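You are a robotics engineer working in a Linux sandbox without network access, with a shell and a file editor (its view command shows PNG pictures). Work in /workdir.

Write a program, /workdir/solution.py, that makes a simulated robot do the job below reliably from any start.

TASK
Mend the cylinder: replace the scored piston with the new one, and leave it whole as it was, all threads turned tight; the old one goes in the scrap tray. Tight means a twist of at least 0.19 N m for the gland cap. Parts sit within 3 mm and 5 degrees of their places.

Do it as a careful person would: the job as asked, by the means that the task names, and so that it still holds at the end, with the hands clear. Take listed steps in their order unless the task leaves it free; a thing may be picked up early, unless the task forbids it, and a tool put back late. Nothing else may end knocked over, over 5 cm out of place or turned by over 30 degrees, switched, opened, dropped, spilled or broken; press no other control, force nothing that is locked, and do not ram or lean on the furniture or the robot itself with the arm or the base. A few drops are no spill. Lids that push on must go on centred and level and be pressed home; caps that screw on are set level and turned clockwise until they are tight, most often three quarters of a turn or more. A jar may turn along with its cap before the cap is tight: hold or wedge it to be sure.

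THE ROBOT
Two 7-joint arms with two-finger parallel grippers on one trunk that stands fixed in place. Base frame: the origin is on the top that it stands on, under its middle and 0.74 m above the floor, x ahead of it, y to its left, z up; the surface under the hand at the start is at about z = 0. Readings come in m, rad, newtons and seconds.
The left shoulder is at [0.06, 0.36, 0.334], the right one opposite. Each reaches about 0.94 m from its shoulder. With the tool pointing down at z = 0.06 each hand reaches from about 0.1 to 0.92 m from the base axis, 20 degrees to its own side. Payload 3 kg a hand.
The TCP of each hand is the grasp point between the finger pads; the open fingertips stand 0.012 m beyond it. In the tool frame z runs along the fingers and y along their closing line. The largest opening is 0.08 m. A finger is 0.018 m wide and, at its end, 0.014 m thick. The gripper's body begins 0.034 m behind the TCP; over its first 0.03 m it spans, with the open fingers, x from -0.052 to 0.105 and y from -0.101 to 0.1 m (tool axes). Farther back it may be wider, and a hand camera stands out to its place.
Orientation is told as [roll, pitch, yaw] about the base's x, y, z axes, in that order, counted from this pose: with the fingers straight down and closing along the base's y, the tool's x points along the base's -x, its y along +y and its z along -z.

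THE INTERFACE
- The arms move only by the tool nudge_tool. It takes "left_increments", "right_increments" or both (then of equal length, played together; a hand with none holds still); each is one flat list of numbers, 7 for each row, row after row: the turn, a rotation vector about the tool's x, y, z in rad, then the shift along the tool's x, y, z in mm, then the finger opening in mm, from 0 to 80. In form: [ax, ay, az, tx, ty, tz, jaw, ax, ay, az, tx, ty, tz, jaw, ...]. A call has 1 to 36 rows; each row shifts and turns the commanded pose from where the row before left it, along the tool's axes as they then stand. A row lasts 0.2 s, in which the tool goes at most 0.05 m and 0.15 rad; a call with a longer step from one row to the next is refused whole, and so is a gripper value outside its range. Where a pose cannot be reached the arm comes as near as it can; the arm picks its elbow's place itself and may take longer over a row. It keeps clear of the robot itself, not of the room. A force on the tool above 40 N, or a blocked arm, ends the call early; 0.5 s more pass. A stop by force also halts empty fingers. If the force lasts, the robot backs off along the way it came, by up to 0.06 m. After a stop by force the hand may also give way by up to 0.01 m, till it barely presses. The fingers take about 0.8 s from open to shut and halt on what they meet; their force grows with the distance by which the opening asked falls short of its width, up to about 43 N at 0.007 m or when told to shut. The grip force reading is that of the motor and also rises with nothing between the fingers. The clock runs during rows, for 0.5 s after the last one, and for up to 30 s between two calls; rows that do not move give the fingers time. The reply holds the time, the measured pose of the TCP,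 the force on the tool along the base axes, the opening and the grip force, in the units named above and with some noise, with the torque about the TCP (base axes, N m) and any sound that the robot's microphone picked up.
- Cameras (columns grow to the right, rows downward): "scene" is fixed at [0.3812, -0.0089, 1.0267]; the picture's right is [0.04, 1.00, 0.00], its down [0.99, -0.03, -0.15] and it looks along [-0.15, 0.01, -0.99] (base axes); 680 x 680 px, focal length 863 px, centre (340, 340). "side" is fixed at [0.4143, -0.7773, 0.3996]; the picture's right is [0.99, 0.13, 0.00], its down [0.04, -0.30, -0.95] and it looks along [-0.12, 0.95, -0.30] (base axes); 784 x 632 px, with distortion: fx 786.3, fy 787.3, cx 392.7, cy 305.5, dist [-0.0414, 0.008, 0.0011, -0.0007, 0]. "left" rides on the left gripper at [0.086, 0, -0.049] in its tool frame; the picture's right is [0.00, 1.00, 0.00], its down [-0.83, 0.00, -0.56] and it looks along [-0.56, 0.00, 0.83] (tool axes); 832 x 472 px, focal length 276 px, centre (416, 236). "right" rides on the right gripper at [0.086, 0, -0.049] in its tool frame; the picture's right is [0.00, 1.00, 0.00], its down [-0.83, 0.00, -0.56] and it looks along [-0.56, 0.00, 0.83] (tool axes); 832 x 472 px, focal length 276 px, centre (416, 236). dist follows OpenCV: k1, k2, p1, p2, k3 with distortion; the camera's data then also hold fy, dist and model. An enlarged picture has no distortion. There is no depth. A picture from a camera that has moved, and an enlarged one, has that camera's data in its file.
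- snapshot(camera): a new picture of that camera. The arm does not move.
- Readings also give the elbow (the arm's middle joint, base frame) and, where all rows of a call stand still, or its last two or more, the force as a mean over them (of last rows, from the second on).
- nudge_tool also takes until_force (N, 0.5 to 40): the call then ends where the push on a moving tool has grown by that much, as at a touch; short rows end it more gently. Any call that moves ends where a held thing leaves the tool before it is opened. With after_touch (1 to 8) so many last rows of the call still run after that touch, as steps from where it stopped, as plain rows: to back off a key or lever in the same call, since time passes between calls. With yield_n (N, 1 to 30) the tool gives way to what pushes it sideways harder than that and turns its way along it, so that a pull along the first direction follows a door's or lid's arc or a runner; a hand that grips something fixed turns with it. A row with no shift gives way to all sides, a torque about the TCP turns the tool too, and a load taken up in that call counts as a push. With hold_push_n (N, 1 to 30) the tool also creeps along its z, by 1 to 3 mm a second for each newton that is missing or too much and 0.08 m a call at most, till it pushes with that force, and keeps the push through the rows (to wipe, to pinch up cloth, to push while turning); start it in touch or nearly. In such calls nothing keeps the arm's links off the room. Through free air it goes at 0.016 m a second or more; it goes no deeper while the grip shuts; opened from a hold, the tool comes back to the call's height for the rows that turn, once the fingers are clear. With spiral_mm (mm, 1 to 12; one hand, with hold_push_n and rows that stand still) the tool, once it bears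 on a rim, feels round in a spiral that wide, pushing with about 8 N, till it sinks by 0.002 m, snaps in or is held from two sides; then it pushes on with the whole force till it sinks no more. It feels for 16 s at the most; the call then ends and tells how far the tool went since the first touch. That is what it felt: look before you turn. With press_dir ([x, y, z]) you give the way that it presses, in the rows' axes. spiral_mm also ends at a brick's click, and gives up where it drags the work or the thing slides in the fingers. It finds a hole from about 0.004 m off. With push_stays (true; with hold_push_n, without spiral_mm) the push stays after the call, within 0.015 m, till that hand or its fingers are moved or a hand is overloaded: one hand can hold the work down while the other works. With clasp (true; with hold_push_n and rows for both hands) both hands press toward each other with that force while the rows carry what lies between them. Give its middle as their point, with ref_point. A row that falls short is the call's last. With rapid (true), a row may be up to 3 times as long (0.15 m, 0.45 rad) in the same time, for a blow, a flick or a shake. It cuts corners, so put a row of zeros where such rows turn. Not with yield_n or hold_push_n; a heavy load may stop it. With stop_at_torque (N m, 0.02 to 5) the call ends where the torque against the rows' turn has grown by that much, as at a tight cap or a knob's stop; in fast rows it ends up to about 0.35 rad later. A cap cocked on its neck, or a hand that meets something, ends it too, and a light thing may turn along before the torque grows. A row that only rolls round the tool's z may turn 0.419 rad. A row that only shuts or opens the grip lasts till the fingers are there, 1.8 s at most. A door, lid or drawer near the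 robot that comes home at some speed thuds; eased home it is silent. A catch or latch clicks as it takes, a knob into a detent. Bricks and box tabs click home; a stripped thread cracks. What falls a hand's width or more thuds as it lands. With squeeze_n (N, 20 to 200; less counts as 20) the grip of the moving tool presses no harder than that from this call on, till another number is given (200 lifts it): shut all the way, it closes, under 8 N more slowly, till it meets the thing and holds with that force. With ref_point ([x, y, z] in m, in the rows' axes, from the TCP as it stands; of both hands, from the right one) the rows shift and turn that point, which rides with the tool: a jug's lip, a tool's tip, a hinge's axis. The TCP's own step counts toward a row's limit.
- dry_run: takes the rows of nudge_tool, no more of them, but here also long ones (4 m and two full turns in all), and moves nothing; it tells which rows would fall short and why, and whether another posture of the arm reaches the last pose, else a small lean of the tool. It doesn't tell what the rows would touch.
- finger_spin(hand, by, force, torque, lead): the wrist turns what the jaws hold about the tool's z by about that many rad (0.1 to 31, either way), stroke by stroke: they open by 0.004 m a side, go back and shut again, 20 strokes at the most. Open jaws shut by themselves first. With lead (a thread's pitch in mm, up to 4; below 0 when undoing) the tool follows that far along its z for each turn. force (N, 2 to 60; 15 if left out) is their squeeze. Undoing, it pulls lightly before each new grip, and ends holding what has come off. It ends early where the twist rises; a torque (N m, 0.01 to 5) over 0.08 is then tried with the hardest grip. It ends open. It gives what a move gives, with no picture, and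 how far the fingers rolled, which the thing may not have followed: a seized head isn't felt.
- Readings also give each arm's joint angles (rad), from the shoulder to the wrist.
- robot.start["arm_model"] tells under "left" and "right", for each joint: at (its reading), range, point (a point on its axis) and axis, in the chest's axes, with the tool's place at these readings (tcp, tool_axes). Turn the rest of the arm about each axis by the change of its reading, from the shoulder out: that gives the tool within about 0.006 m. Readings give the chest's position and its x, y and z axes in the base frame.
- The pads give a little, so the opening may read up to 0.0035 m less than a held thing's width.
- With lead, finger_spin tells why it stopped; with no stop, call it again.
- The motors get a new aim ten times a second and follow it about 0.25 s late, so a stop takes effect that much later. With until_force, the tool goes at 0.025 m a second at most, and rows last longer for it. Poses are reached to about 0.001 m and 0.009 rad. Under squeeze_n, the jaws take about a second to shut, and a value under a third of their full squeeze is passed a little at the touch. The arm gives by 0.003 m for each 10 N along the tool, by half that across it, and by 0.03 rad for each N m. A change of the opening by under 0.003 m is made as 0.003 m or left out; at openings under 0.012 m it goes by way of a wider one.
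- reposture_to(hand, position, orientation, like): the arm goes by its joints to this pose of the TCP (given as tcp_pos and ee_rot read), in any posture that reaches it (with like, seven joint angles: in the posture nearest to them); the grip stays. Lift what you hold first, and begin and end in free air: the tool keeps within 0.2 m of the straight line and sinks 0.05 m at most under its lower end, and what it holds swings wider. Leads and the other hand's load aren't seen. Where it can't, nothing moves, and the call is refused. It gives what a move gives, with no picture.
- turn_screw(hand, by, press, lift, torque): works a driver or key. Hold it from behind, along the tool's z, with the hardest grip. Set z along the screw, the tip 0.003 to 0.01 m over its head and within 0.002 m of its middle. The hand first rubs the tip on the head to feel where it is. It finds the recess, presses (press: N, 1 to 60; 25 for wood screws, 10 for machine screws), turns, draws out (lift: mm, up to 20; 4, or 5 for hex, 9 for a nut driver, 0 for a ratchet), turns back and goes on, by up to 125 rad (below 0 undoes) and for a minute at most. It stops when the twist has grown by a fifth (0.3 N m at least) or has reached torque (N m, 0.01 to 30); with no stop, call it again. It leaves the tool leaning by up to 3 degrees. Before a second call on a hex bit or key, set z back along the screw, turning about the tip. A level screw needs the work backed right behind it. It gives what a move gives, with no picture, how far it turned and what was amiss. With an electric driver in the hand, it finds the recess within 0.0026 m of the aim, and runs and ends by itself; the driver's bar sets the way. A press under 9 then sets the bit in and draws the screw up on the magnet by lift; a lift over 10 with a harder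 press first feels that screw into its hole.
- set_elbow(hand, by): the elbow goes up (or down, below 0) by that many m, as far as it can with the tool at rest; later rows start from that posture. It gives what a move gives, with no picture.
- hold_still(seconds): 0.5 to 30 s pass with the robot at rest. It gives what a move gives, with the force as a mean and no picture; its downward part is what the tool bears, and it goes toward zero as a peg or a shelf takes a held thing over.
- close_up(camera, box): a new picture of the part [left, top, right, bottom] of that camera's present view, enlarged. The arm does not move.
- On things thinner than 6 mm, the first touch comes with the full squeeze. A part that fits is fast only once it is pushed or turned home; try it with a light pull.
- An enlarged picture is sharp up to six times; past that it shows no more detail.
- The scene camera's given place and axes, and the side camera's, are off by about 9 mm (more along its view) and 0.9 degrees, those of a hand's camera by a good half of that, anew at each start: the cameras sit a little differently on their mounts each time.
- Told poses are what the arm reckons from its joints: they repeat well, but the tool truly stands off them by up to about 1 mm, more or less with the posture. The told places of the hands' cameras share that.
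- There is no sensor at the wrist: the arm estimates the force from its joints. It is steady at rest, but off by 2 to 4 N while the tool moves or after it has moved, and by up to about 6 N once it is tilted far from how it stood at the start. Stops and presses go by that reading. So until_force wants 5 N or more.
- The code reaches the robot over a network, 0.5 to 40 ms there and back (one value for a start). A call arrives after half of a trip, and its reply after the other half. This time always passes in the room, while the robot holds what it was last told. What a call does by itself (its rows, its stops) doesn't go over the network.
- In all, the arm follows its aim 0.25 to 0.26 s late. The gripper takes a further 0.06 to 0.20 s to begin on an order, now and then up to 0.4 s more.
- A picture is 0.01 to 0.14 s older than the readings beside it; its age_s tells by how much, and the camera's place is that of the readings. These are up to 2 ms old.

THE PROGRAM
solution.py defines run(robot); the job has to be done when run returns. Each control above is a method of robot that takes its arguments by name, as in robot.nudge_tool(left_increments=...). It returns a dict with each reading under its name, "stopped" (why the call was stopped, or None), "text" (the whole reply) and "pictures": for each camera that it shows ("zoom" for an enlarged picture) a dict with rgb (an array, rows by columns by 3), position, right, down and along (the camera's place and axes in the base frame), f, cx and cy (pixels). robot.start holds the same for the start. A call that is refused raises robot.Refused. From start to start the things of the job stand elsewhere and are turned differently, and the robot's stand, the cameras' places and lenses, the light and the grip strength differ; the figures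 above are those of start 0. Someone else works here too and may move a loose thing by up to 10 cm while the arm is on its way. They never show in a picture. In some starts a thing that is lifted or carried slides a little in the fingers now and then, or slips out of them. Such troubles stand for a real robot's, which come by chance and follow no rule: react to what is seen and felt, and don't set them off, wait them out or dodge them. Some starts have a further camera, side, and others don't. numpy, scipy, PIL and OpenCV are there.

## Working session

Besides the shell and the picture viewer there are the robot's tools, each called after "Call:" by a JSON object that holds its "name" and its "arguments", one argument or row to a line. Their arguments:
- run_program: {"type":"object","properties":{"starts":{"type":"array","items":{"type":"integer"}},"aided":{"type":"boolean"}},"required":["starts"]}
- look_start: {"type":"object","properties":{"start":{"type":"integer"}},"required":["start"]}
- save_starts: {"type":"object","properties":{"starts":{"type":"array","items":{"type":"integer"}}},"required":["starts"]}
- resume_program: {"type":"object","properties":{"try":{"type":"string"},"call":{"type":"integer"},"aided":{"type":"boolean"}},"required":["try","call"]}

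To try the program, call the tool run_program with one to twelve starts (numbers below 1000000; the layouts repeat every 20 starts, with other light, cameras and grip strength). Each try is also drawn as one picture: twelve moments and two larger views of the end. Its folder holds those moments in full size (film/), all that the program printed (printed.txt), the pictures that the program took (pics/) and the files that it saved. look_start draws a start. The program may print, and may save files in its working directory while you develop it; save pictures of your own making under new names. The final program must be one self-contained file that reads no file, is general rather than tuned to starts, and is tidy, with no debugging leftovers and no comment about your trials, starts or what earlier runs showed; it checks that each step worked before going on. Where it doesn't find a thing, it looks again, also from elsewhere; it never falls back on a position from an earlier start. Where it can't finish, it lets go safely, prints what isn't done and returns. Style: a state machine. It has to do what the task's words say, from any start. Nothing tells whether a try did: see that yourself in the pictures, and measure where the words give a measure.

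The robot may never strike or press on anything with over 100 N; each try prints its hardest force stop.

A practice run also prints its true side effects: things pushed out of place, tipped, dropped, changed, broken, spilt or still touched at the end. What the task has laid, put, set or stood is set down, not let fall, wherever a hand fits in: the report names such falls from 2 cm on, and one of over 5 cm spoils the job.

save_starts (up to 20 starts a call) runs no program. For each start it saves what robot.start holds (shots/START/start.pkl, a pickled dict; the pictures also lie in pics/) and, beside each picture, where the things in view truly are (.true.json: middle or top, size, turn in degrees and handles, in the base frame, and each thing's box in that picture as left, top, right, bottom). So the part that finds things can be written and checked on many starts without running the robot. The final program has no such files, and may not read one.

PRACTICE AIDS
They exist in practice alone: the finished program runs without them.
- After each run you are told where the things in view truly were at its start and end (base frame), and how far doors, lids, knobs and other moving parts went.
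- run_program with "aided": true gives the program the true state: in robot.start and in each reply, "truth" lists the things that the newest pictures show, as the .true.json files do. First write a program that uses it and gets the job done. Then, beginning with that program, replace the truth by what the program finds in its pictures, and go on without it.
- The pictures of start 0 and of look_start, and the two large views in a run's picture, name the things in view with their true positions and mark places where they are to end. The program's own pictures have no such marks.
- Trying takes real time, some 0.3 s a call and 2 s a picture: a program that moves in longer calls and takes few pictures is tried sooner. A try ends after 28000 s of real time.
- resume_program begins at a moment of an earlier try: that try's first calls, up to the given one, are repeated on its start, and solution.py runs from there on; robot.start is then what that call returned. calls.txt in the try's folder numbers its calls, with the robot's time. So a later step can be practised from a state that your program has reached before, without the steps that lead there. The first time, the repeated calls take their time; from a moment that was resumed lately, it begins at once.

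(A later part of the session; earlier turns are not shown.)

```bash
cd /workdir && grep -v "close_up\|snapshot" runs/018_start17/log.txt | sed -n 1,75p | cut -c1-260
```

```text
chaos plan {'gland cap': 12, 'scored piston': 10} late cap True
== prepare wanted None cpu 0.3
1 r   t 2.1 [0.4493, -0.5999, 0.3993] [0.0, 0.003, -0.501] F [1.5, 0.7, 0.2] Tz -0.15 op 0.08 0.0 q7 0.014  
== assess wanted None cpu 0.3
2 l   t 5.2 [0.2996, -0.0295, 0.3594] [0.005, 0.178, 0.002] F [0.8, 1.4, 0.6] Tz 0.04 op 0.08 0.0 q7 0.819  
    cap_on_cylinder  foot [ 0.3317 -0.0512  0.0735] axis [0. 0. 1.] tilt 0 score 0.90 
    fit_level new piston foot [ 0.3565 -0.1901  0.    ] axis [0. 0. 1.] tilt 0 score 0.82 centre [ 0.3565 -0.1901  0.047 ]
== measure wanted None cpu 1.1
7 l   t 8.2 [0.3317, -0.0515, 0.1479] [0.0, 0.0, 0.002] F [0.1, 2.7, 0.9] Tz 0.02 op 0.08 0.0 q7 1.094  
8 l   t 9.8 [0.3316, -0.0514, 0.1473] [-0.002, 0.0, -1.269] F [1.4, 1.2, 1.1] Tz 0.02 op 0.08 0.0 q7 -0.14  
    cap_on_cylinder  foot [ 0.3333 -0.0448  0.0764] axis [0. 0. 1.] tilt 0 score 0.94 
11 l   t 12.4 [0.3321, -0.051, 0.1477] [0.0, 0.003, 1.869] F [0.2, 1.3, 1.7] Tz 0.0 op 0.08 0.1 q7 -3.046  
    cap_on_cylinder  foot [ 0.3352 -0.0549  0.076 ] axis [0. 0. 1.] tilt 0 score 0.93 
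== unscrew wanted None cpu 1.7
14 l   t 14.3 [0.3339, -0.0503, 0.1471] [0.0, 0.002, 2.286] F [0.3, 0.8, 0.1] Tz 0.0 op 0.08 0.1 q7 -2.684  
    cap_on_cylinder  foot [ 0.3348 -0.05    0.0742] axis [0. 0. 1.] tilt 0 score 0.93 
17 l   t 16.3 [0.3344, -0.0499, 0.1473] [-0.003, 0.004, 1.651] F [0.1, -0.2, 1.1] Tz 0.09 op 0.0701 0.1 q7 -3.229  
18 l  {'until_force': 7.0} t 20.6 [0.3345, -0.0508, 0.0902] [-0.003, 0.004, 1.653] F [-0.7, 1.2, 1.4] Tz 0.1 op 0.0701 0.0 q7 -3.096  
19 l  {'squeeze_n': 200} t 22.3 [0.3353, -0.0506, 0.0902] [-0.003, 0.004, 1.653] F [1.4, 0.0, 0.9] Tz 0.08 op 0.0542 28.1 q7 -3.096  
20 l   t 25.4 [0.3347, -0.05, 0.0916] [-0.002, 0.003, 0.464] F [1.4, 0.9, -0.2] Tz 0.06 op 0.0542 28.2 q7 1.47  
21 l   t 29.3 [0.3342, -0.0503, 0.0915] [-0.005, 0.0, 1.642] F [-0.1, 1.3, 0.7] Tz -0.04 op 0.0651 0.1 q7 -3.105  
22 l  {'squeeze_n': 200} t 30.8 [0.3353, -0.0504, 0.0917] [-0.002, -0.001, 1.65] F [2.8, 0.5, -0.2] Tz 0.0 op 0.0542 27.7 q7 -3.105  
23 l   t 33.9 [0.3348, -0.0497, 0.0929] [0.0, -0.002, 0.459] F [3.3, 2.3, 1.1] Tz -0.01 op 0.0542 27.8 q7 1.477  
24 l   t 37.7 [0.3345, -0.051, 0.0928] [0.0, -0.002, 1.644] F [1.8, -0.2, 0.4] Tz 0.09 op 0.0651 0.1 q7 -3.11  
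25 l  {'squeeze_n': 200} t 39.3 [0.3355, -0.0505, 0.0927] [-0.002, 0.0, 1.647] F [1.3, 0.5, 1.0] Tz 0.13 op 0.0542 28.5 q7 -3.107  
26 l   t 42.5 [0.3342, -0.0503, 0.0939] [0.0, 0.0, 0.466] F [0.2, 0.9, -0.4] Tz 0.04 op 0.0542 28.2 q7 1.484  
27 l   t 46.0 [0.334, -0.0507, 0.0945] [0.0, -0.002, 1.643] F [0.4, 1.4, 0.1] Tz 0.12 op 0.0651 0.1 q7 -3.117  
28 l  {'squeeze_n': 200} t 47.6 [0.3353, -0.0507, 0.0944] [0.0, 0.0, 1.653] F [2.9, -0.3, 0.2] Tz 0.06 op 0.0539 27.9 q7 -3.11  
29 l   t 50.7 [0.3344, -0.0499, 0.0953] [0.002, 0.0, 0.463] F [0.2, 1.6, 4.6] Tz -0.04 op 0.0539 28.0 q7 1.48  
30 l  {'until_force': 10} t 51.9 [0.3342, -0.0505, 0.1018] [0.0, 0.002, 0.457] F [-0.2, 0.4, -2.8] Tz -0.06 op 0.0539 28.1 q7 1.473  
31 l   t 53.0 [0.3334, -0.05, 0.1508] [0.002, 0.002, 0.457] F [-0.1, 1.5, -2.6] Tz 0.04 op 0.0539 27.8 q7 1.457  
== put_down wanted None cpu 2.0
32 dry_run every row is in reach
    choose  cost 1.55 pos [ 0.18  -0.04   0.016] yaw 0.39 pitch 0.00 grip (0.015, 0.054) then None 
33 l   t 56.4 [0.1801, -0.04, 0.151] [-0.004, 0.0, 0.391] F [2.1, 1.4, 0.2] Tz -0.1 op 0.0539 28.0 q7 1.655  
35 l   t 57.6 [0.1803, -0.0397, 0.0608] [0.0, 0.0, 0.391] F [0.6, 1.5, -0.4] Tz 0.04 op 0.0539 28.2 q7 1.773  
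36 l  {'until_force': 6} t 61.5 [0.1804, -0.0401, 0.0169] [0.0, -0.002, 0.391] F [-0.1, 1.4, 0.3] Tz -0.04 op 0.0539 28.1 q7 1.77 stopped in row 17 (left hand): the force on the tool passed its limit at 40 N (the readings are from after the stop); the commande
   XXX Trouble('stopped in row 17 (left hand): the force on the tool passed its limit at 40 N (the readings are from after the stop); the commanded pose is now the measured one')
== recover wanted None cpu 2.6
37 l   t 62.2 [0.1804, -0.0403, 0.0166] [0.002, -0.002, 0.391] F [0.4, 1.2, 0.6] Tz -0.05 op 0.0539 28.0 q7 1.77  ['stops so far: 1, the hardest at 40 N']
38 l   t 64.3 [0.1802, -0.0399, 0.152] [0.002, 0.0, 0.389] F [0.4, 1.4, -1.7] Tz -0.08 op 0.0539 28.1 q7 1.662  ['stops so far: 1, the hardest at 40 N']
== assess wanted None cpu 2.6
39 l   t 68.0 [0.2999, -0.0296, 0.3602] [-0.005, 0.178, 0.004] F [0.0, 1.0, -0.5] Tz -0.03 op 0.0539 28.2 q7 0.92  ['stops so far: 1, the hardest at 40 N']
   !!! gland cap world [ 0.181 -0.04   0.148] -> [ 0.3   -0.03   0.356] rel [-0.001 -0.     0.004] -> [-0.001 -0.     0.004] tilt 10 yaw -28.0
== put_down wanted None cpu 2.6
41 dry_run every row is in reach
    choose  cost 1.55 pos [ 0.18  -0.04   0.016] yaw 0.00 pitch 0.00 grip (0.015, 0.054) then None 
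42 l   t 72.3 [0.1802, -0.0399, 0.1507] [0.0, 0.0, -0.005] F [-0.4, 1.8, 0.7] Tz 0.09 op 0.0539 27.3 q7 1.267  ['stops so far: 1, the hardest at 40 N']
   !!! gland cap world [ 0.3   -0.03   0.356] -> [ 0.181 -0.04   0.147] rel [-0.001 -0.     0.004] -> [-0.001 -0.     0.004] tilt 0 yaw -29.0
44 l   t 73.5 [0.1804, -0.0403, 0.0611] [-0.001, 0.0, -0.005] F [0.3, 1.1, 0.8] Tz 0.0 op 0.0539 27.7 q7 1.353  ['stops so far: 1, the hardest at 40 N']
45 l  {'until_force': 6} t 77.3 [0.18, -0.0405, 0.0169] [0.0, 0.0, -0.005] F [1.6, 0.9, 1.3] Tz 0.12 op 0.0539 28.3 q7 1.389 stopped in row 17 (left hand): the force on the tool passed its limit at 40 N (the readings are from after the stop); the commanded pos
   XXX Trouble('stopped in row 17 (left hand): the force on the tool passed its limit at 40 N (the readings are from after the stop); the commanded pose is now the measured one')
== recover wanted None cpu 3.2
46 l   t 78.0 [0.1799, -0.0403, 0.0169] [0.0, 0.0, -0.005] F [1.4, 1.3, -0.2] Tz 0.06 op 0.0539 27.9 q7 1.389  ['stops so far: 2, the hardest at 40 N']
47 l   t 80.2 [0.1795, -0.0405, 0.1518] [0.0, 0.0, -0.005] F [-0.9, 0.8, -2.6] Tz -0.06 op 0.0539 27.7 q7 1.267  ['stops so far: 2, the hardest at 40 N']
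== assess wanted None cpu 3.2
48 l   t 83.9 [0.2997, -0.0303, 0.3593] [0.005, 0.183, 0.0] F [-0.1, 0.7, -0.9] Tz -0.08 op 0.0539 28.1 q7 0.908  ['stops so far: 2, the hardest at 40 N']
   !!! gland cap world [ 0.18  -0.041  0.148] -> [ 0.3   -0.031  0.356] rel [-0.001 -0.     0.004] -> [-0.001 -0.001  0.003] tilt 11 yaw -29.0
== put_down wanted None cpu 3.2
50 dry_run every row is in reach
    choose  cost 1.59 pos [ 0.18  -0.04   0.016] yaw -0.39 pitch 0.00 grip (0.015, 0.054) then None 
51 l   t 88.3 [0.1796, -0.0403, 0.1508] [0.0, 0.002, -0.393] F [1.2, 2.2, 1.6] Tz 0.09 op 0.0539 27.7 q7 0.874  ['stops so far: 2, the hardest at 40 N']
   !!! gland cap world [ 0.3   -0.031  0.356] -> [ 0.18  -0.041  0.147] rel [-0.001 -0.001  0.003] -> [-0.001 -0.     0.004] tilt 0 yaw -51.0
53 l   t 89.5 [0.1797, -0.04, 0.0615] [0.0, 0.0, -0.393] F [0.3, 2.2, -0.3] Tz 0.02 op 0.0539 28.0 q7 0.951  ['stops so far: 2, the hardest at 40 N']
54 l  {'until_force': 6} t 93.4 [0.1801, -0.0404, 0.0168] [0.0, 0.002, -0.393] F [0.9, 2.5, 0.7] Tz 0.02 op 0.0539 28.0 q7 0.983 stopped in row 17 (left hand): TOUCH ['stops so far: 2, the hardest at 40 N']
55 l   t 96.4 [0.1794, -0.0399, 0.1476] [0.0, 0.002, -0.393] F [-0.1, 1.3, -0.5] Tz -0.02 op 0.0698 0.0 q7 0.88  ['stops so far: 2, the hardest at 40 N']
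== assess wanted None cpu 3.9
56 l   t 99.1 [0.2992, -0.03, 0.3605] [-0.002, 0.18, -0.006] F [0.6, 1.9, 0.9] Tz 0.06 op 0.0797 0.1 q7 0.899  ['stops so far: 2, the hardest at 40 N']
    cap_on_cylinder  foot [ 0.3361 -0.0501  0.0763] axis [0. 0. 1.] tilt 0 score 0.05 
    fit_level gland cap foot [ 0.1785 -0.0409  0.    ] axis [0. 0. 1.] tilt 0 score 0.90 centre [ 0.1785 -0.0409  0.014 ]
    fit_level gland cap foot [ 0.1786 -0.041   0.    ] axis [0. 0. 1.] tilt 0 score 0.91 centre [ 0.1786 -0.041   0.014 ]
    fit_fallen gland cap foot [ 0.176  -0.0478  0.0113] axis [0.28 0.69 0.67] tilt 48 score 0.73 centre [ 0.18   -0.0381  0.0207]
    fit_fallen gland cap foot [ 0.1836 -0.0478  0.0242] axis [-0.41  0.57 -0.71] tilt 135 score 0.82 centre [ 0.1778 -0.0398  0.0142]
    fit_level new piston foot [ 0.3591 -0.1873  0.    ] axis [0. 0. 1.] tilt 0 score 0.81 centre [ 0.3591 -0.1873  0.047 ]
63 dry_run every row is in reach
```

View /workdir/runs/018_start17/film.png

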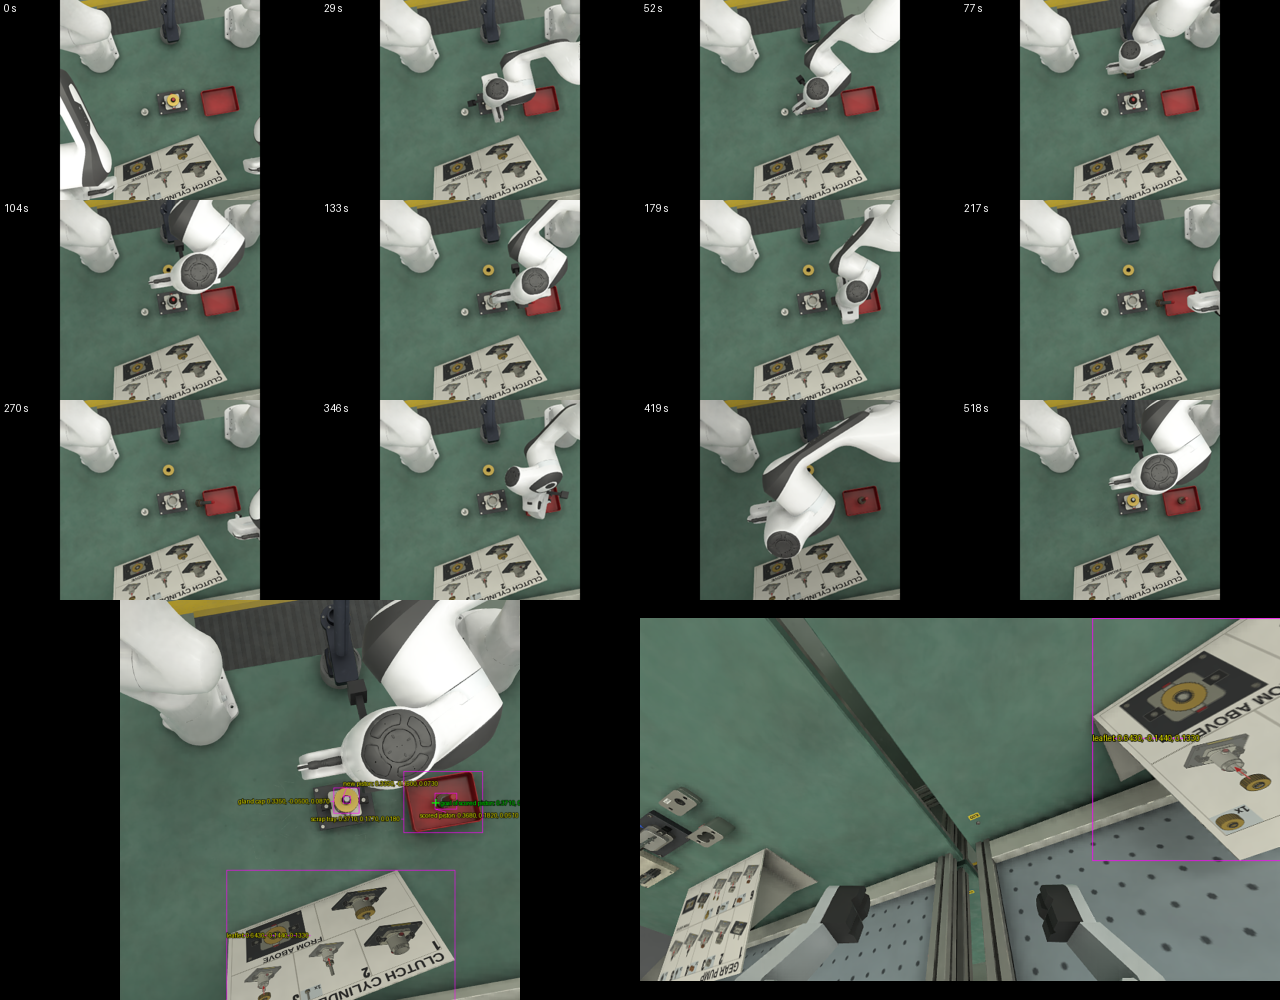

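```bash
cd /workdir; ls; ls dev; wc -l dev/p*.py; cat build.sh
```

```text
build.sh
dev
pics
runs
shots
solution.py
start0
cal.pkl
chaos.py
chroma.py
dbg.py
dbgrun.py
e1.py
e2.py
e3.py
e4.py
e5.py
e6.py
e7.py
e8.py
final.py
lg.sh
lib0.py
lib1.py
lib2.py
mock.py
mont.py
p1_head.py
p2_motion.py
p3_room.py
p4_sight.py
p5_parts.py
p6_things.py
p7_job.py
show.py
t1.py
t2.py
t3.py
t4.py
t5.py
t6.py
tight.py
v1
v2
v3
vm.py
vt.py
   54 dev/p1_head.py
  177 dev/p2_motion.py
   51 dev/p3_room.py
  101 dev/p4_sight.py
  132 dev/p5_parts.py
  195 dev/p6_things.py
  652 dev/p7_job.py
 1362 total
#!/bin/bash
cd /workdir
cat dev/p1_head.py dev/p2_motion.py dev/p3_room.py dev/p4_sight.py dev/p5_parts.py dev/p6_things.py dev/p7_job.py > dev/final.py
if [ "$1" = dev ]; then cat dev/final.py dev/dbg.py dev/dbgrun.py ${2:+dev/$2} > solution.py; else cp dev/final.py solution.py; fi
python3 -c "import ast;ast.parse(open('solution.py').read())" && python3 -c "import solution" && echo built
```

```bash
cd /workdir; cat dev/p1*.py dev/p2*.py
```

```text
"""Replace the scored piston of a clamped cylinder, with the left arm and its hand camera.

The job is a state machine (class Job). After every step, and after anything that goes wrong, it
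looks the table over and picks the next step from what it sees. Lengths are in m and angles in rad.
"""
from contextlib import suppress
from dataclasses import dataclass, field, replace
from enum import Enum, auto
from itertools import product

import cv2
import numpy as np
from scipy.optimize import least_squares, minimize
from scipy.spatial import KDTree
from scipy.spatial.transform import Rotation

UP = np.array([0.0, 0.0, 1.0])


class Trouble(Exception):
    """A step did not work."""


def at(point, z):
    """The point straight above or below `point` at height z."""
    return np.array([point[0], point[1], z])


def apart(first, second):
    """The level distance between points."""
    return np.linalg.norm((first - second)[..., :2], axis=-1)


def unit(vector):
    return vector / max(np.linalg.norm(vector), 1e-12)


def heading(angle):
    return np.array([np.cos(angle), np.sin(angle), 0.0])


def across(axis):
    """Two unit vectors at right angles to an axis and to each other."""
    first = unit(np.cross(axis, [1.0, 0, 0] if abs(axis[0]) < 0.8 else [0, 1.0, 0]))
    return first, np.cross(axis, first)


def turn(vector):
    """The matrix of a rotation vector."""
    return Rotation.from_rotvec(vector).as_matrix()


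def wrap(angle):
    return (angle + np.pi) % (2 * np.pi) - np.pi


# ---------------------------------------------------------------- the arms

FINGERS_DOWN = np.diag([-1.0, 1.0, -1.0])
ROW_SHIFT, CARRY_SHIFT, ROW_TURN, ROW_ROLL, CALL_ROWS = 0.04, 0.018, 0.14, 0.4, 36
WIDE_OPEN = 0.08


@dataclass
class Pose:
    """A TCP pose: a yaw that counts whole turns, then a lean of the wrist (its direction times its angle)."""
    pos: np.ndarray
    yaw: float = 0.0
    lean: np.ndarray = field(default_factory=lambda: np.zeros(2))

    @classmethod
    def pitched(cls, pos, yaw, pitch):
        """A pose that leans about the fingers' closing line; above 0 the camera is on the upper side."""
        return cls(np.array(pos, float), yaw, pitch * heading(yaw)[:2])

    @classmethod
    def from_axes(cls, pos, axes, near_yaw):
        back = -axes[:, 2]
        lean = unit(back[:2]) * np.arctan2(np.hypot(*back[:2]), back[2])
        level = turn([lean[1], -lean[0], 0]) @ axes @ FINGERS_DOWN
        return cls(np.array(pos, float), near_yaw + wrap(np.arctan2(level[1, 0], level[0, 0]) - near_yaw), lean)

    @property
    def axes(self):
        return turn([-self.lean[1], self.lean[0], 0]) @ turn(self.yaw * UP) @ FINGERS_DOWN

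    @property
    def pitch(self):
        return self.lean @ heading(self.yaw)[:2]

    def height(self, z):
        return replace(self, pos=at(self.pos, z))

    def shifted(self, shift):
        return replace(self, pos=self.pos + shift)

    def toward(self, other, part):
        return Pose(self.pos + part * (other.pos - self.pos), self.yaw + part * (other.yaw - self.yaw),
                    self.lean + part * (other.lean - self.lean))

    def gap(self, other):
        """The distance and (at most) the angle to another pose."""
        return (np.linalg.norm(other.pos - self.pos),
                abs(other.yaw - self.yaw) + np.linalg.norm(other.lean - self.lean))


def rows_between(start, goal, jaw, shift=ROW_SHIFT, angle=ROW_TURN):
    """The rows of nudge_tool that lead straight from one pose to another."""
    distance, turning = start.gap(goal)
    count = int(np.ceil(max(distance / shift, turning / angle) - 1e-9))
    poses = [start] + [start.toward(goal, (i + 1) / count) for i in range(count)]
    return [[*Rotation.from_matrix(a.axes.T @ b.axes).as_rotvec(), *(a.axes.T @ (b.pos - a.pos) * 1000), jaw * 1000]
            for a, b in zip(poses, poses[1:])]


class Hand:
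    """One arm. Moves are queued with to, roll, open, shut and wait, and played by go."""

    def __init__(self, robot, side):
        self.robot, self.side, self.readings = robot, side, robot.start
        model = robot.start["arm_model"][side]
        self.shoulder = np.array(robot.start["chest position"]) + model["point"][0]
        self.wrist_sign = np.sign(model["axis"][6][2])
        self.wrist_range = np.sort(self.wrist_sign * np.array(model["range"][6]))
        self.queue, self.aim, self.jaw = [], self.pose, WIDE_OPEN

    def read(self, name):
        return self.readings[f"{self.side}_{name}"]

    def bearing(self, pos):
        return np.arctan2(pos[1] - self.shoulder[1], pos[0] - self.shoulder[0])

    @property
    def wrist(self):
        return self.wrist_sign * self.read("joint angles")[6]

    @property
    def pose(self):
        """The measured pose."""
        pos, axes = self.read("tcp_pos"), Rotation.from_euler("xyz", self.read("ee_rot")).as_matrix() @ FINGERS_DOWN
        return Pose.from_axes(pos, axes, self.bearing(pos) + self.wrist)

    def yaw_range(self, pos=None):
        """The yaws that the last joint allows: here by its reading, elsewhere by the arm's bearing."""
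        return (self.aim.yaw - self.wrist if pos is None else self.bearing(pos)) + self.wrist_range + [0.33, -0.3]

    def grips(self, width):
        return self.jaw == 0 and abs(self.read("opening") - width) < 0.004

    def to(self, *goals, shift=ROW_SHIFT):
        for goal in goals:
            self.queue += rows_between(self.aim, goal, self.jaw, shift)
            self.aim = goal
        return self

    def roll(self, yaw, rise=0.0, angle=ROW_ROLL):
        """Turn about the upright tool's z alone; `rise` follows a thread."""
        goal = replace(self.aim.shifted(rise * UP), yaw=yaw)
        self.queue += rows_between(self.aim, goal, self.jaw, angle=angle)
        self.aim = goal
        return self

    def open(self, width):
        changed, self.jaw = width != self.jaw, width
        return self.wait(int(changed))

    def shut(self):
        return self.open(0.0)

    def wait(self, rows=1):
        self.queue += [[0] * 6 + [self.jaw * 1000]] * rows
        return self

    def increments(self, rows):
        return {f"{self.side}_increments": [round(float(number), 6) for row in rows for number in row]}

    def play(self, **options):
        """Play the queue; returns why it was stopped, if it was."""
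        rows, self.queue = self.queue, []
        for first in range(0, len(rows), CALL_ROWS):
            self.readings = self.robot.nudge_tool(**self.increments(rows[first:first + CALL_ROWS]), **options)
            if self.readings["stopped"]:
                return self.readings["stopped"]
        return None

    def check_arrival(self, stopped, slack=0.006):
        distance, angle = self.pose.gap(self.aim)
        if stopped or distance > slack or angle > 0.08:
            raise Trouble(stopped or "the arm fell short")

    def go(self, free=True, slack=0.006, **options):
        """Play the queue to its end. In free air the readings also correct the reckoned aim."""
        self.check_arrival(self.play(**options), slack)
        if free and self.pose.gap(self.aim)[0] > 0.003:
            self.aim = self.pose
        elif free:
            self.aim = replace(self.aim.toward(self.pose, 0.15), pos=self.aim.toward(self.pose, 0.35).pos)

    def feel(self, pos, force=7.0):
        """Go slowly and straight toward a point; returns whether something was touched on the way."""
        start, way = self.aim, unit(pos - self.aim.pos)
        stopped = self.to(replace(start, pos=pos), shift=0.003).play(until_force=force)
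        if stopped and "as much as was asked" in stopped:
            self.aim = start.shifted(way * ((self.pose.pos - start.pos) @ way))
            return True
        self.check_arrival(stopped)
        return False

    def spiral(self, radius):
        """Press down and feel round for the hole."""
        down = [float(x) for x in self.aim.axes.T @ -UP]
        self.wait(9).play(hold_push_n=10, spiral_mm=radius * 1000, press_dir=down)
        self.aim = self.pose

    def screw(self, yaw, rise, angle, torque):
        """Roll till the twist has grown by `torque`; returns whether it has."""
        stopped = self.roll(yaw, rise, angle).play(stop_at_torque=torque)
        if stopped and "torque grew" in stopped:
            self.aim = self.pose
            return True
        self.check_arrival(stopped)
        return False

    def reaches(self, *poses):
        """Whether the arm can go through these poses, clear of the robot itself."""
        rows = [row for start, goal in zip((self.aim,) + poses, poses)
                for row in rows_between(start, goal, self.jaw, shift=0.15, angle=0.6)]
        try:
            return not rows or "every row is in reach" in self.robot.dry_run(**self.increments(rows))["text"]
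        except self.robot.Refused:
            return False
```

```bash
cd /workdir; cat dev/p3*.py dev/p4*.py dev/p5*.py
```

```text
# ---------------------------------------------------------------- room for the hand

def hand_boxes(width, jaw):
    """Corner pairs in the tool frame, for either side of it: the room that the fingertips and the fingers
    sweep when they shut from `jaw` to `width`, then the gripper's body, the camera and the wrist."""
    return np.array([[[-0.009, width / 2, -0.012], [0.009, jaw / 2 + 0.016, 0.012]],
                     [[-0.012, width / 2, -0.034], [0.012, jaw / 2 + 0.03, -0.012]],
                     [[-0.052, -0.103, -0.11], [0.035, 0.103, -0.034]],
                     [[0.03, -0.035, -0.11], [0.106, 0.035, -0.034]],
                     [[-0.07, -0.07, -0.17], [0.07, 0.07, -0.11]],
                     [[-0.11, -0.11, -0.3], [0.11, 0.11, -0.17]]])


OPEN_HAND, FINGERS, BODY = hand_boxes(0, WIDE_OPEN), slice(0, 2), slice(2, None)


def finger_outlines(pose):
    """The corners of each open finger."""
    corners = np.array([corner for box in hand_boxes(WIDE_OPEN, WIDE_OPEN)[FINGERS] for corner in product(*box.T)])
    return [pose.pos + (corners * [1, side, 1]) @ pose.axes.T for side in (1, -1)]


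def heights_of(boxes, pose):
    """How high each of the hand's boxes is above the table."""
    x, y, z = pose.axes[2]
    return pose.pos[2] + (boxes * [x, -abs(y), z]).min(axis=1).sum(axis=1)


def clearances(boxes, pose, obstacles):
    """The least distance from each of the hand's boxes to the obstacle points."""
    local = (obstacles - pose.pos) @ pose.axes
    local[:, 1] = np.abs(local[:, 1])
    outside = np.maximum(boxes[:, None, 0] - local, local - boxes[:, None, 1]).clip(0)
    return np.sqrt(np.einsum("ijk,ijk->ij", outside, outside).min(axis=1))


def tube_points(foot, axis, radius, low, high, spacing=0.012):
    """Points all round a cylinder."""
    first, second = across(axis)
    angles = np.linspace(0, 2 * np.pi, max(8, int(2 * np.pi * radius / spacing)), endpoint=False)
    ring = radius * (np.outer(np.cos(angles), first) + np.outer(np.sin(angles), second))
    heights = np.linspace(low, high, 1 + int(np.ceil((high - low) / spacing)))
    return (foot + ring[None] + heights[:, None, None] * axis).reshape(-1, 3)


def sheet_points(corner, first, second, spacing=0.015):
    """Points all over a parallelogram."""
    a, b = (np.linspace(0, 1, 2 + int(np.linalg.norm(edge) / spacing)) for edge in (first, second))
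    return (corner + a[:, None, None] * first + b[None, :, None] * second).reshape(-1, 3)


# ---------------------------------------------------------------- pictures

MAT, BRASS, RED, BLUE, PALE, DARK, BROWN = np.eye(7, dtype=np.float32)


def ramp(values, low, high):
    return np.clip((values - low) / (high - low), 0, 1)


def log_colours(rgb):
    """Redness and blueness against green, and brightness, all as logarithms."""
    red, green, blue = cv2.split(np.log(cv2.GaussianBlur(rgb.astype(np.float32), (0, 0), 0.8) + 6))
    return np.dstack([red - green, blue - green, green])


def sort_colours(rgb, mat):
    """How much each pixel belongs to each colour. The mat's own colour stands for the light."""
    redness, blueness, brightness = cv2.split(log_colours(rgb) - mat)
    green = 1 - ramp(np.hypot(redness, blueness), 0.09, 0.17)
    red = ramp(redness, 0.6, 0.9)
    brass = ramp(-blueness, 0.14, 0.32) * (1 - red)
    blue = ramp(blueness - redness, 0.12, 0.32)
    plain = np.clip(1 - green - red - brass - blue, 0, 1)
    shade = np.median(brightness[green > 0.5]) if green.mean() > 0.05 else 0.0
    light = ramp(brightness - shade, -0.25, 0.05)
    pale, dark, warm = plain * light, plain * (1 - light), ramp(redness - blueness, 0.2, 0.32)
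    return np.dstack([green, brass, red, blue, pale, dark * (1 - warm), dark * warm]).astype(np.float32)


class View:
    """A picture sorted into colours, with the place of its camera."""

    def __init__(self, picture, mat, mount):
        self.colours = sort_colours(picture["rgb"], mat)
        self.focus, self.centre = picture["f"], np.array([picture["cx"], picture["cy"]]) - 0.5
        self.told_eye = np.array(picture["position"])
        self.told_axes = np.column_stack([unit(np.array(picture[key])) for key in ("right", "down", "along")])
        self.eye, self.axes = self.mounted(mount)

    def mounted(self, mount):
        """The camera's place and axes, if it sits off its told place by this shift and turn."""
        return self.told_eye + self.told_axes @ mount[:3], self.told_axes @ turn(mount[3:])

    def project(self, points):
        local = (points - self.eye) @ self.axes
        return self.centre + self.focus * local[..., :2] / np.maximum(local[..., 2:], 0.01)

    def on_level(self, pixels, z):
        """The points at height z that these pixels show."""
        flat_rays = (np.asarray(pixels, float) - self.centre) / self.focus
        rays = flat_rays @ self.axes[:, :2].T + self.axes[:, 2]
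        return self.eye + rays * (z - self.eye[2]) / np.minimum(rays[..., 2:], -0.05)

    def outlines(self, colour, least):
        """The outlines of the patches of a colour that have at least so many pixels, largest first."""
        mask = np.uint8(self.colours @ colour > 0.5)
        outlines = cv2.findContours(mask, cv2.RETR_EXTERNAL, cv2.CHAIN_APPROX_NONE)[0]
        return sorted((o[:, 0] for o in outlines if cv2.contourArea(o) >= least), key=cv2.contourArea, reverse=True)

    def blobs(self, colour, radius, least=0.12):
        """The middles of whole blobs of a colour and about this radius on the table, clearest first."""
        share, size = self.colours @ colour, int(radius * self.focus / self.eye[2]) | 1
        response = cv2.GaussianBlur(share, (0, 0), 0.5 * size) - cv2.GaussianBlur(share, (0, 0), 1.4 * size)
        peaks = (response == cv2.dilate(response, np.ones((size, size)))) & (response > least)
        peaks = np.pad(peaks[size:-size, size:-size], size)
        return np.argwhere(peaks)[np.argsort(-response[peaks]), ::-1]

    def covered(self, pixels, points):
        """Which pixels lie within the outline of these points."""
        outline = cv2.convexHull(np.float32(self.project(points)))
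        return np.array([cv2.pointPolygonTest(outline, (float(u), float(v)), False) > 0 for u, v in pixels], bool)

    def share(self, colour, points):
        """The share of these points that show a colour; those outside the picture do not."""
        pixels = np.float32(self.project(points))[None]
        return cv2.remap(self.colours @ colour, pixels, None, cv2.INTER_LINEAR).mean()


class Camera:
    """A hand's camera, with what has been learnt of its light and its mount."""

    def __init__(self, robot, name):
        self.robot, self.name = robot, name
        self.mat, self.mount = None, np.zeros(6)

    def look(self):
        picture = self.robot.snapshot(camera=self.name)["pictures"][self.name]
        if self.mat is None:
            upper_half = picture["rgb"][:len(picture["rgb"]) // 2]
            self.mat = np.median(log_colours(upper_half), axis=(0, 1))
        return View(picture, self.mat, self.mount)

    def zoom(self, view, point, radius):
        """An enlarged picture of what lies round a point in the present view."""
        size = np.array(view.colours.shape[1::-1])
        half = int(np.clip(radius * view.focus / np.linalg.norm(point - view.eye), 40, size[1] / 2))
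        middle = np.clip(view.project(point), half, size - half).astype(int)
        box = [int(edge) for edge in (*(middle - half), *(middle + half))]
        return View(self.robot.close_up(camera=self.name, box=box)["pictures"]["zoom"], self.mat, self.mount)


# ---------------------------------------------------------------- matching round parts to pictures
# A profile lists (radius, height, colour of the surface that leads there) from a part's foot up, in mm.
# A colour of full weight must not show round its surface; one of less weight may.

ANY = np.zeros(7, np.float32)
STEEL, WORN_STEEL = PALE + 0.8 * (DARK + BROWN) + 0.2 * MAT, 0.95 * (PALE + DARK + BROWN)
RUST, RUBBER = BROWN + 0.6 * BRASS + 0.4 * DARK, DARK + 0.9 * BROWN
CAP_BODY = ((0, 0, ANY), (26.9, 0, BRASS), (26.9, 22, BRASS), (10, 25, BRASS), (8, 28, RUBBER))
CAP_ALONE = CAP_BODY + ((0, 28, ANY),)
CAP_ON_ROD = CAP_BODY + ((7.2, 28, ANY), (7.2, 45, ANY), (0, 46, ANY))
OLD_TIP = ((7, 70, ANY), (7, 83.5, ANY), (7.2, 83.5, RED), (7.2, 93, RED), (5.7, 94.3, RED), (0, 94.3, RED))
OLD_PISTON = ((0, 0, ANY), (18, 0, RUST), (18, 22, RUST), (9, 22, RUST), (7, 24, ANY), (7, 83.5, WORN_STEEL)) + OLD_TIP[2:]
NEW_HEAD = ((0, 0, ANY), (18, 0, ANY), (18, 4.7, ANY), (18, 8.7, BLUE), (18, 12.2, ANY), (18, 18.4, BRASS), (18, 20.5, ANY))
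NEW_UPRIGHT = NEW_HEAD + ((17, 21.7, PALE), (7, 21.7, PALE), (7, 92.5, ANY), (5.5, 94.3, ANY), (0, 94.3, PALE))
NEW_TILTED = NEW_HEAD + ((17, 21.7, ANY), (7, 21.7, STEEL), (7, 92.5, STEEL), (5.5, 94.3, ANY), (0, 94.3, ANY))
GOOD_MATCH, FAIR_MATCH = 0.7, 0.5
CIRCLE = np.exp(2j * np.pi * np.arange(32) / 32)


@dataclass
class Place:
    """Where a round part is: the middle of its foot, its axis, and how well the pictures bear that out."""
    foot: np.ndarray
    axis: np.ndarray = field(default_factory=UP.copy)
    score: float = 0.0

    @property
    def tilted(self):
        return bool(abs(self.axis[2]) < 0.975)

    @property
    def upright(self):
        return bool(self.axis[2] > 0.997)

    @property
    def heading(self):
        return np.arctan2(self.axis[1], self.axis[0])

    def point(self, height):
        return self.foot + height * self.axis


def paint(view, profile, place):
    """Paint a part as the view would show it: surface n as n, the margin round it as n + len(profile).

    Returns the painted window, where that lies in the picture, and how much of the part is in the picture.
    """
    radii, heights = np.array([knot[:2] for knot in profile]).T / 1000
    first, second = across(place.axis)
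    circle = np.outer(CIRCLE.real, first) + np.outer(CIRCLE.imag, second)
    rings = view.project(place.point(heights[:, None, None]) + radii[:, None, None] * circle)
    margin = int(np.clip(0.0025 * view.focus / np.linalg.norm(place.foot - view.eye), 2, 30))
    size = view.colours.shape[1::-1]
    low = np.clip(rings.min(axis=(0, 1)) - margin - 1, 0, np.subtract(size, 1)).astype(int)
    high = np.clip(rings.max(axis=(0, 1)) + margin + 2, low + 1, size).astype(int)
    labels = np.zeros((high - low)[::-1], np.uint8)
    inside = ((rings >= 0) & (rings < size)).all(axis=2).mean()
    rings = np.int32(np.round((rings - low) * 16))
    eye_height = (view.eye - place.foot) @ place.axis
    far_first = sorted(range(1, len(profile)), reverse=True,
                       key=lambda n: (abs(heights[n - 1] + heights[n] - 2 * eye_height), max(radii[n - 1], radii[n])))
    hulls = {n: cv2.convexHull(rings[n - 1:n + 1].reshape(-1, 2)) for n in far_first}
    for n in far_first:
        cv2.polylines(labels, [hulls[n]], True, n + len(profile), 2 * margin, shift=4)
    for n in far_first:
        cv2.fillConvexPoly(labels, hulls[n], n, shift=4)
    return labels, (slice(low[1], high[1]), slice(low[0], high[0])), inside


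def match(view, profile, place):
    """From 0 to 1: how far the part's surfaces show their colours, and the margins round them do not."""
    labels, window, inside = paint(view, profile, place)
    colours = np.array([knot[2] for knot in profile])
    wanted = np.vstack([colours, (colours < 1) * colours.any(axis=1, keepdims=True)])
    painted = labels > 0
    labels = labels[painted]
    agreement = np.einsum("ij,ij->i", view.colours[window][painted], wanted[labels])
    counts = np.bincount(labels, minlength=len(wanted)) * wanted.any(axis=1)
    means = (np.bincount(labels, agreement, len(wanted)) / np.maximum(counts, 1)).reshape(2, -1)
    weights = np.sqrt(counts).reshape(2, -1)
    if weights.sum(axis=1).min() < 5:
        return 0.0
    surfaces = np.exp(np.average(np.log(0.03 + 0.97 * means[0]), weights=weights[0]))
    return min(1, inside + 0.1) * surfaces * np.average(means[1], weights=weights[1])


def fit(views, profile, guess, shifts, turns=(), pivot=0.0):
    """The best match near a guess. The part may move along `shifts` and turn about `turns`, at height `pivot`."""
    def moved(amounts):
        axis = turn(amounts[len(shifts):] @ np.reshape(turns, (-1, 3))) @ guess.axis
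        return Place(guess.point(pivot) + amounts[:len(shifts)] @ np.array(shifts) - pivot * axis, axis)

    def misfit(amounts):
        return -np.mean([match(view, profile, moved(amounts)) for view in views])

    best = np.zeros(len(shifts) + len(turns))
    for step in (1.0, -0.3) if len(best) < 5 else (1.0, -0.7, 0.3):
        simplex = np.vstack([best, best + step * np.eye(len(best))])
        result = minimize(misfit, best, method="Nelder-Mead",
                          options=dict(initial_simplex=simplex, xatol=0.02, fatol=1.0, maxfev=50 * len(best)))
        best = result.x
    return replace(moved(best), score=-result.fun)


def sideways(step=0.004):
    """Shifts for a part whose height is known."""
    return step * np.eye(3)[:2]


def anyways(view, point):
    """Shifts for a part that may be anywhere: across the line of sight, and along it."""
    sight = point - view.eye
    return np.vstack([0.02 * np.linalg.norm(sight) * np.array(across(unit(sight))), 0.04 * sight])


def calibrate(sightings, height):
    """The camera's mount and the place of a fixed point of known height, from (view, point as seen) pairs."""
    def misses(unknown):
        mount, point = unknown[:6], at(unknown[6:], height)
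        rows = [mount[:3] / 0.007, mount[3:] / 0.01]
        for view, seen in sightings:
            eye, axes = view.mounted(mount)
            sight = (seen - view.eye) @ view.axes
            miss = (point - eye) @ axes - sight
            along = miss @ unit(sight)
            rows += [(miss - along * unit(sight)) / 0.0004, [along / (0.025 * np.linalg.norm(sight))]]
        return np.concatenate(rows)

    result = least_squares(misses, np.r_[np.zeros(6), sightings[-1][1][:2]], x_scale=0.001)
    return result.x[:6], at(result.x[6:], height), np.abs(result.fun[6:]).max()
```

```bash
cd /workdir; cat dev/p6*.py
```

```text
# ---------------------------------------------------------------- the things on the table

@dataclass
class Oblong:
    """A thing with a rectangular outline of one colour."""
    middle: np.ndarray
    along: np.ndarray

    @classmethod
    def find(cls, view, near=None):
        for outline in view.outlines(cls.COLOUR, 1000):
            middle, size, angle = cv2.minAreaRect(np.float32(view.on_level(outline, cls.OUTLINE_HEIGHT)[:, :2] * 1000))
            middle, excess = at(middle, 0) / 1000, np.sort(size) / 1000 - [cls.WIDTH, cls.LENGTH]
            if excess.min() > -0.015 and excess.max() < 0.05 and (near is None or apart(middle, near) < 0.03):
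                return cls(middle, heading(np.radians(angle + 90 * (size[1] > size[0]))))
        return None

    def spans(self, point, margin=0.015):
        """Whether a point is over it, or within a margin of that."""
        offset = np.abs((point - self.middle) @ np.column_stack([self.along, np.cross(UP, self.along)]))
        return (offset < np.array([self.LENGTH, self.WIDTH]) / 2 + margin).all()

    def point(self, along, across_it, z=0.0):
        return at(self.middle + along * self.along + across_it * np.cross(UP, self.along), z)


class Tray(Oblong):
    COLOUR, LENGTH, WIDTH, HEIGHT, OUTLINE_HEIGHT, FLOOR = RED, 0.16, 0.12, 0.035, 0.021, 0.004

    def holds(self, view, part):
        """Whether a part's thick end shows clearly in it."""
        blobs = view.blobs(part.colour, part.radius, least=0.31)
        return any(self.spans(point, margin=0) for point in view.on_level(blobs, part.radius))

    def points(self):
        corners = [self.point(a * self.LENGTH / 2, b * self.WIDTH / 2) for a, b in ((1, 1), (-1, 1), (-1, -1), (1, -1))]
        return np.vstack([sheet_points(corners[i], corners[i - 1] - corners[i], self.HEIGHT * UP) for i in range(4)])


class Fixture(Oblong):
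    """The plate with the cylinder clamped in its middle."""
    COLOUR, LENGTH, WIDTH, OUTLINE_HEIGHT = DARK, 0.136, 0.104, 0.01
    # half length, half width and top of the plate, the flange, the clamps and the two ports
    BLOCKS = ((0.068, 0.052, 0.014), (0.035, 0.035, 0.026), (0.056, 0.009, 0.037), (0.008, 0.038, 0.047), (0.008, 0.038, 0.07))
    BARREL_RADIUS, RIM = 0.024, 0.089

    def points(self):
        tops = [sheet_points(self.point(-a, -b, top), 2 * a * self.along, 2 * b * np.cross(UP, self.along), 0.011)
                for a, b, top in self.BLOCKS]
        return np.vstack(tops + [tube_points(self.middle, UP, self.BARREL_RADIUS, 0.03, self.RIM)])


@dataclass
class Leaflet:
    """The tent of instructions, known by the foot of the page that faces the robot."""
    foot: np.ndarray
    behind: np.ndarray
    reach: float
    WIDTH, HEIGHT, RUN = 0.42, 0.265, 0.13

    @classmethod
    def find(cls, view):
        points = view.on_level(np.vstack(view.outlines(PALE, 2000) + [np.zeros((0, 2))]), 0)
        points = points[(points[:, 0] > 0.3) & (points[:, 0] < 0.61) & (np.abs(points[:, 1]) < 0.55)]
        edge = points[:0]
        for angle in np.radians(np.arange(-45, 46)):
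            depths = points @ heading(angle)
            counts, limits = np.histogram(depths, np.arange(-0.2, 1, 0.002))
            on_line = np.abs(depths - limits[np.convolve(counts, np.ones(3), "same").argmax()] - 0.001) < 0.003
            if on_line.sum() > len(edge):
                edge, behind = points[on_line], heading(angle)
        if len(edge) < 50:
            return None
        along = np.cross(UP, behind)
        low, high = np.percentile(edge @ along, [1, 99])
        foot = behind * np.mean(edge @ behind) + along * (low + high) / 2
        return cls(foot, behind, max(cls.WIDTH - (high - low) / 2, (high - low) / 2))

    def points(self):
        half = self.reach * np.cross(UP, self.behind)
        return sheet_points(self.foot - half, 2 * half, self.RUN * self.behind + self.HEIGHT * UP)


@dataclass(frozen=True)
class Grip:
    """Where the fingers close on a part: across its axis or, `aside` from that, on two end faces."""
    height: float
    width: float
    aside: float = 0.0

    @property
    def jaw(self):
        return self.width + 0.016

    @property
    def boxes(self):
        return hand_boxes(self.width, self.jaw)


@dataclass(frozen=True, eq=False)
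class Part:
    """A loose round part."""
    name: str
    upright: tuple      # its profile as it shows when it stands
    tilted: tuple       # and when it does not
    colour: np.ndarray  # of the blob that its thick end makes in a picture
    sure: float         # the score from which one picture shows that it stands
    blind: float        # within this angle from its axis, too little of it shows to know it by
    radius: float       # of its thick end
    length: float
    droop: float        # of its axis when it lies on its side
    steady: float       # the tilt from which it surely comes to stand by itself
    grips: tuple        # the first is the one to fit it with
    MIDDLE = 0.013      # the height of the thick end's middle

    def profile(self, place):
        return self.tilted if place.tilted else self.upright

    def points(self, place):
        return np.vstack([tube_points(place.foot, place.axis, self.radius, 0, 0.024),
                          tube_points(place.foot, place.axis, 0.007, 0, self.length)])

    def worth(self, view, place, wariness=2):
        """The score of a match, less if the part is seen end on."""
        side_on, blind = np.linalg.norm(np.cross(place.axis, unit(place.foot - view.eye))), wariness * self.blind
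        return place.score * (1 if side_on >= blind else side_on / blind)

    def fit_level(self, view, guess):
        """Match it resting as in the guess, but shifted or, if it is tilted, turned."""
        return fit([view], self.profile(guess), guess, sideways(), [0.1 * UP] * guess.tilted, self.MIDDLE)

    def fit_free(self, views, guess):
        shifts, turns = anyways(views[0], guess.foot) / 2, 0.2 * np.array(across(guess.axis))
        return fit(views, self.profile(guess), guess, shifts, turns, self.MIDDLE)

    def fit_fallen(self, view, pixel):
        """Match it resting anyhow, with its thick end near this pixel."""
        guesses = [seen_at(view, pixel, self.radius, axis) for axis in ALL_AXES]
        guesses = [replace(guess, score=match(view, self.profile(guess), guess)) for guess in guesses]
        guesses.sort(key=lambda guess: -self.worth(view, guess))
        distinct = [guess for n, guess in enumerate(guesses) if all(guess.axis @ other.axis < 0.7 for other in guesses[:n])]
        return max((self.fit_free([view], guess) for guess in distinct[:3]), key=lambda place: self.worth(view, place))

    def fit_jointly(self, views, places):
        """Match it in two views at once, either way round, if the places that they gave one by one agree."""
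        sights = [unit(place.point(self.MIDDLE) - view.eye) for view, place in zip(views, places)]
        flats = [np.eye(3) - np.outer(sight, sight) for sight in sights]
        middle = np.linalg.solve(sum(flats), sum(flat @ view.eye for flat, view in zip(flats, views)))
        if np.linalg.norm(flats[0] @ (middle - views[0].eye)) > 0.008 or not -0.02 < middle[2] < 0.14:
            return Place(middle)
        best = max((self.fit_free(views, Place(middle - self.MIDDLE * place.axis, place.axis)) for place in places),
                   key=lambda place: place.score)
        best = max(best, self.fit_free(views, Place(best.point(0.022), -best.axis)), key=lambda place: place.score)
        if best.upright:
            best.axis = UP
        lowest = self.points(best)[:, 2].min()
        return replace(best, foot=best.foot - UP * lowest * (lowest < 0.003))


PISTON = dict(sure=0.65, blind=0.2, radius=0.018, length=0.094, droop=0.15, steady=0.24, grips=(
    Grip(0.08, 0.014), Grip(0.058, 0.014), Grip(0.037, 0.014), Grip(0.011, 0.036), Grip(0.011, 0.022, aside=0.021)))
OLD = Part("scored piston", OLD_PISTON, OLD_PISTON, BROWN, **PISTON)
NEW = Part("new piston", NEW_UPRIGHT, NEW_TILTED, PALE + 6 * BLUE, **PISTON)
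CAP = Part("gland cap", CAP_ALONE, CAP_ALONE, BRASS, sure=0.87, blind=0.0, radius=0.027, length=0.028, droop=0.0,
           steady=0.6, grips=(Grip(0.015, 0.054), Grip(0.012, 0.024, aside=0.024)))
ALL_AXES = [UP, -UP] + [heading(angle) * np.cos(rise) + UP * np.sin(rise)
                        for rise in (-0.15, 0.3, 0.9) for angle in np.arange(16) * np.pi / 8]


class Search:
    """The search for a part that may rest anyhow: its glimpses, and the best place on which two views agree."""

    def __init__(self, part):
        self.part, self.glimpses, self.best = part, [], Place(np.zeros(3))

    def add(self, looks):
        """Take in the enlarged views from one more viewpoint, each with its blob's pixel."""
        earlier = list(self.glimpses)
        for close, pixel in looks:
            place = self.part.fit_fallen(close, pixel)
            if self.part.worth(close, place) > FAIR_MATCH:
                self.glimpses.append((close, place))
                joint = [self.part.fit_jointly([close, view], [place, other]) for view, other in earlier]
                self.best = max([self.best] + joint, key=lambda place: place.score)

    @property
    def in_vain(self):
        return self.best.score < FAIR_MATCH


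def seen_at(view, pixel, z, axis=UP):
    """The place of a part whose thick end's middle shows in this pixel and is at height z."""
    return Place(view.on_level(pixel, z) - Part.MIDDLE * axis, axis)
```

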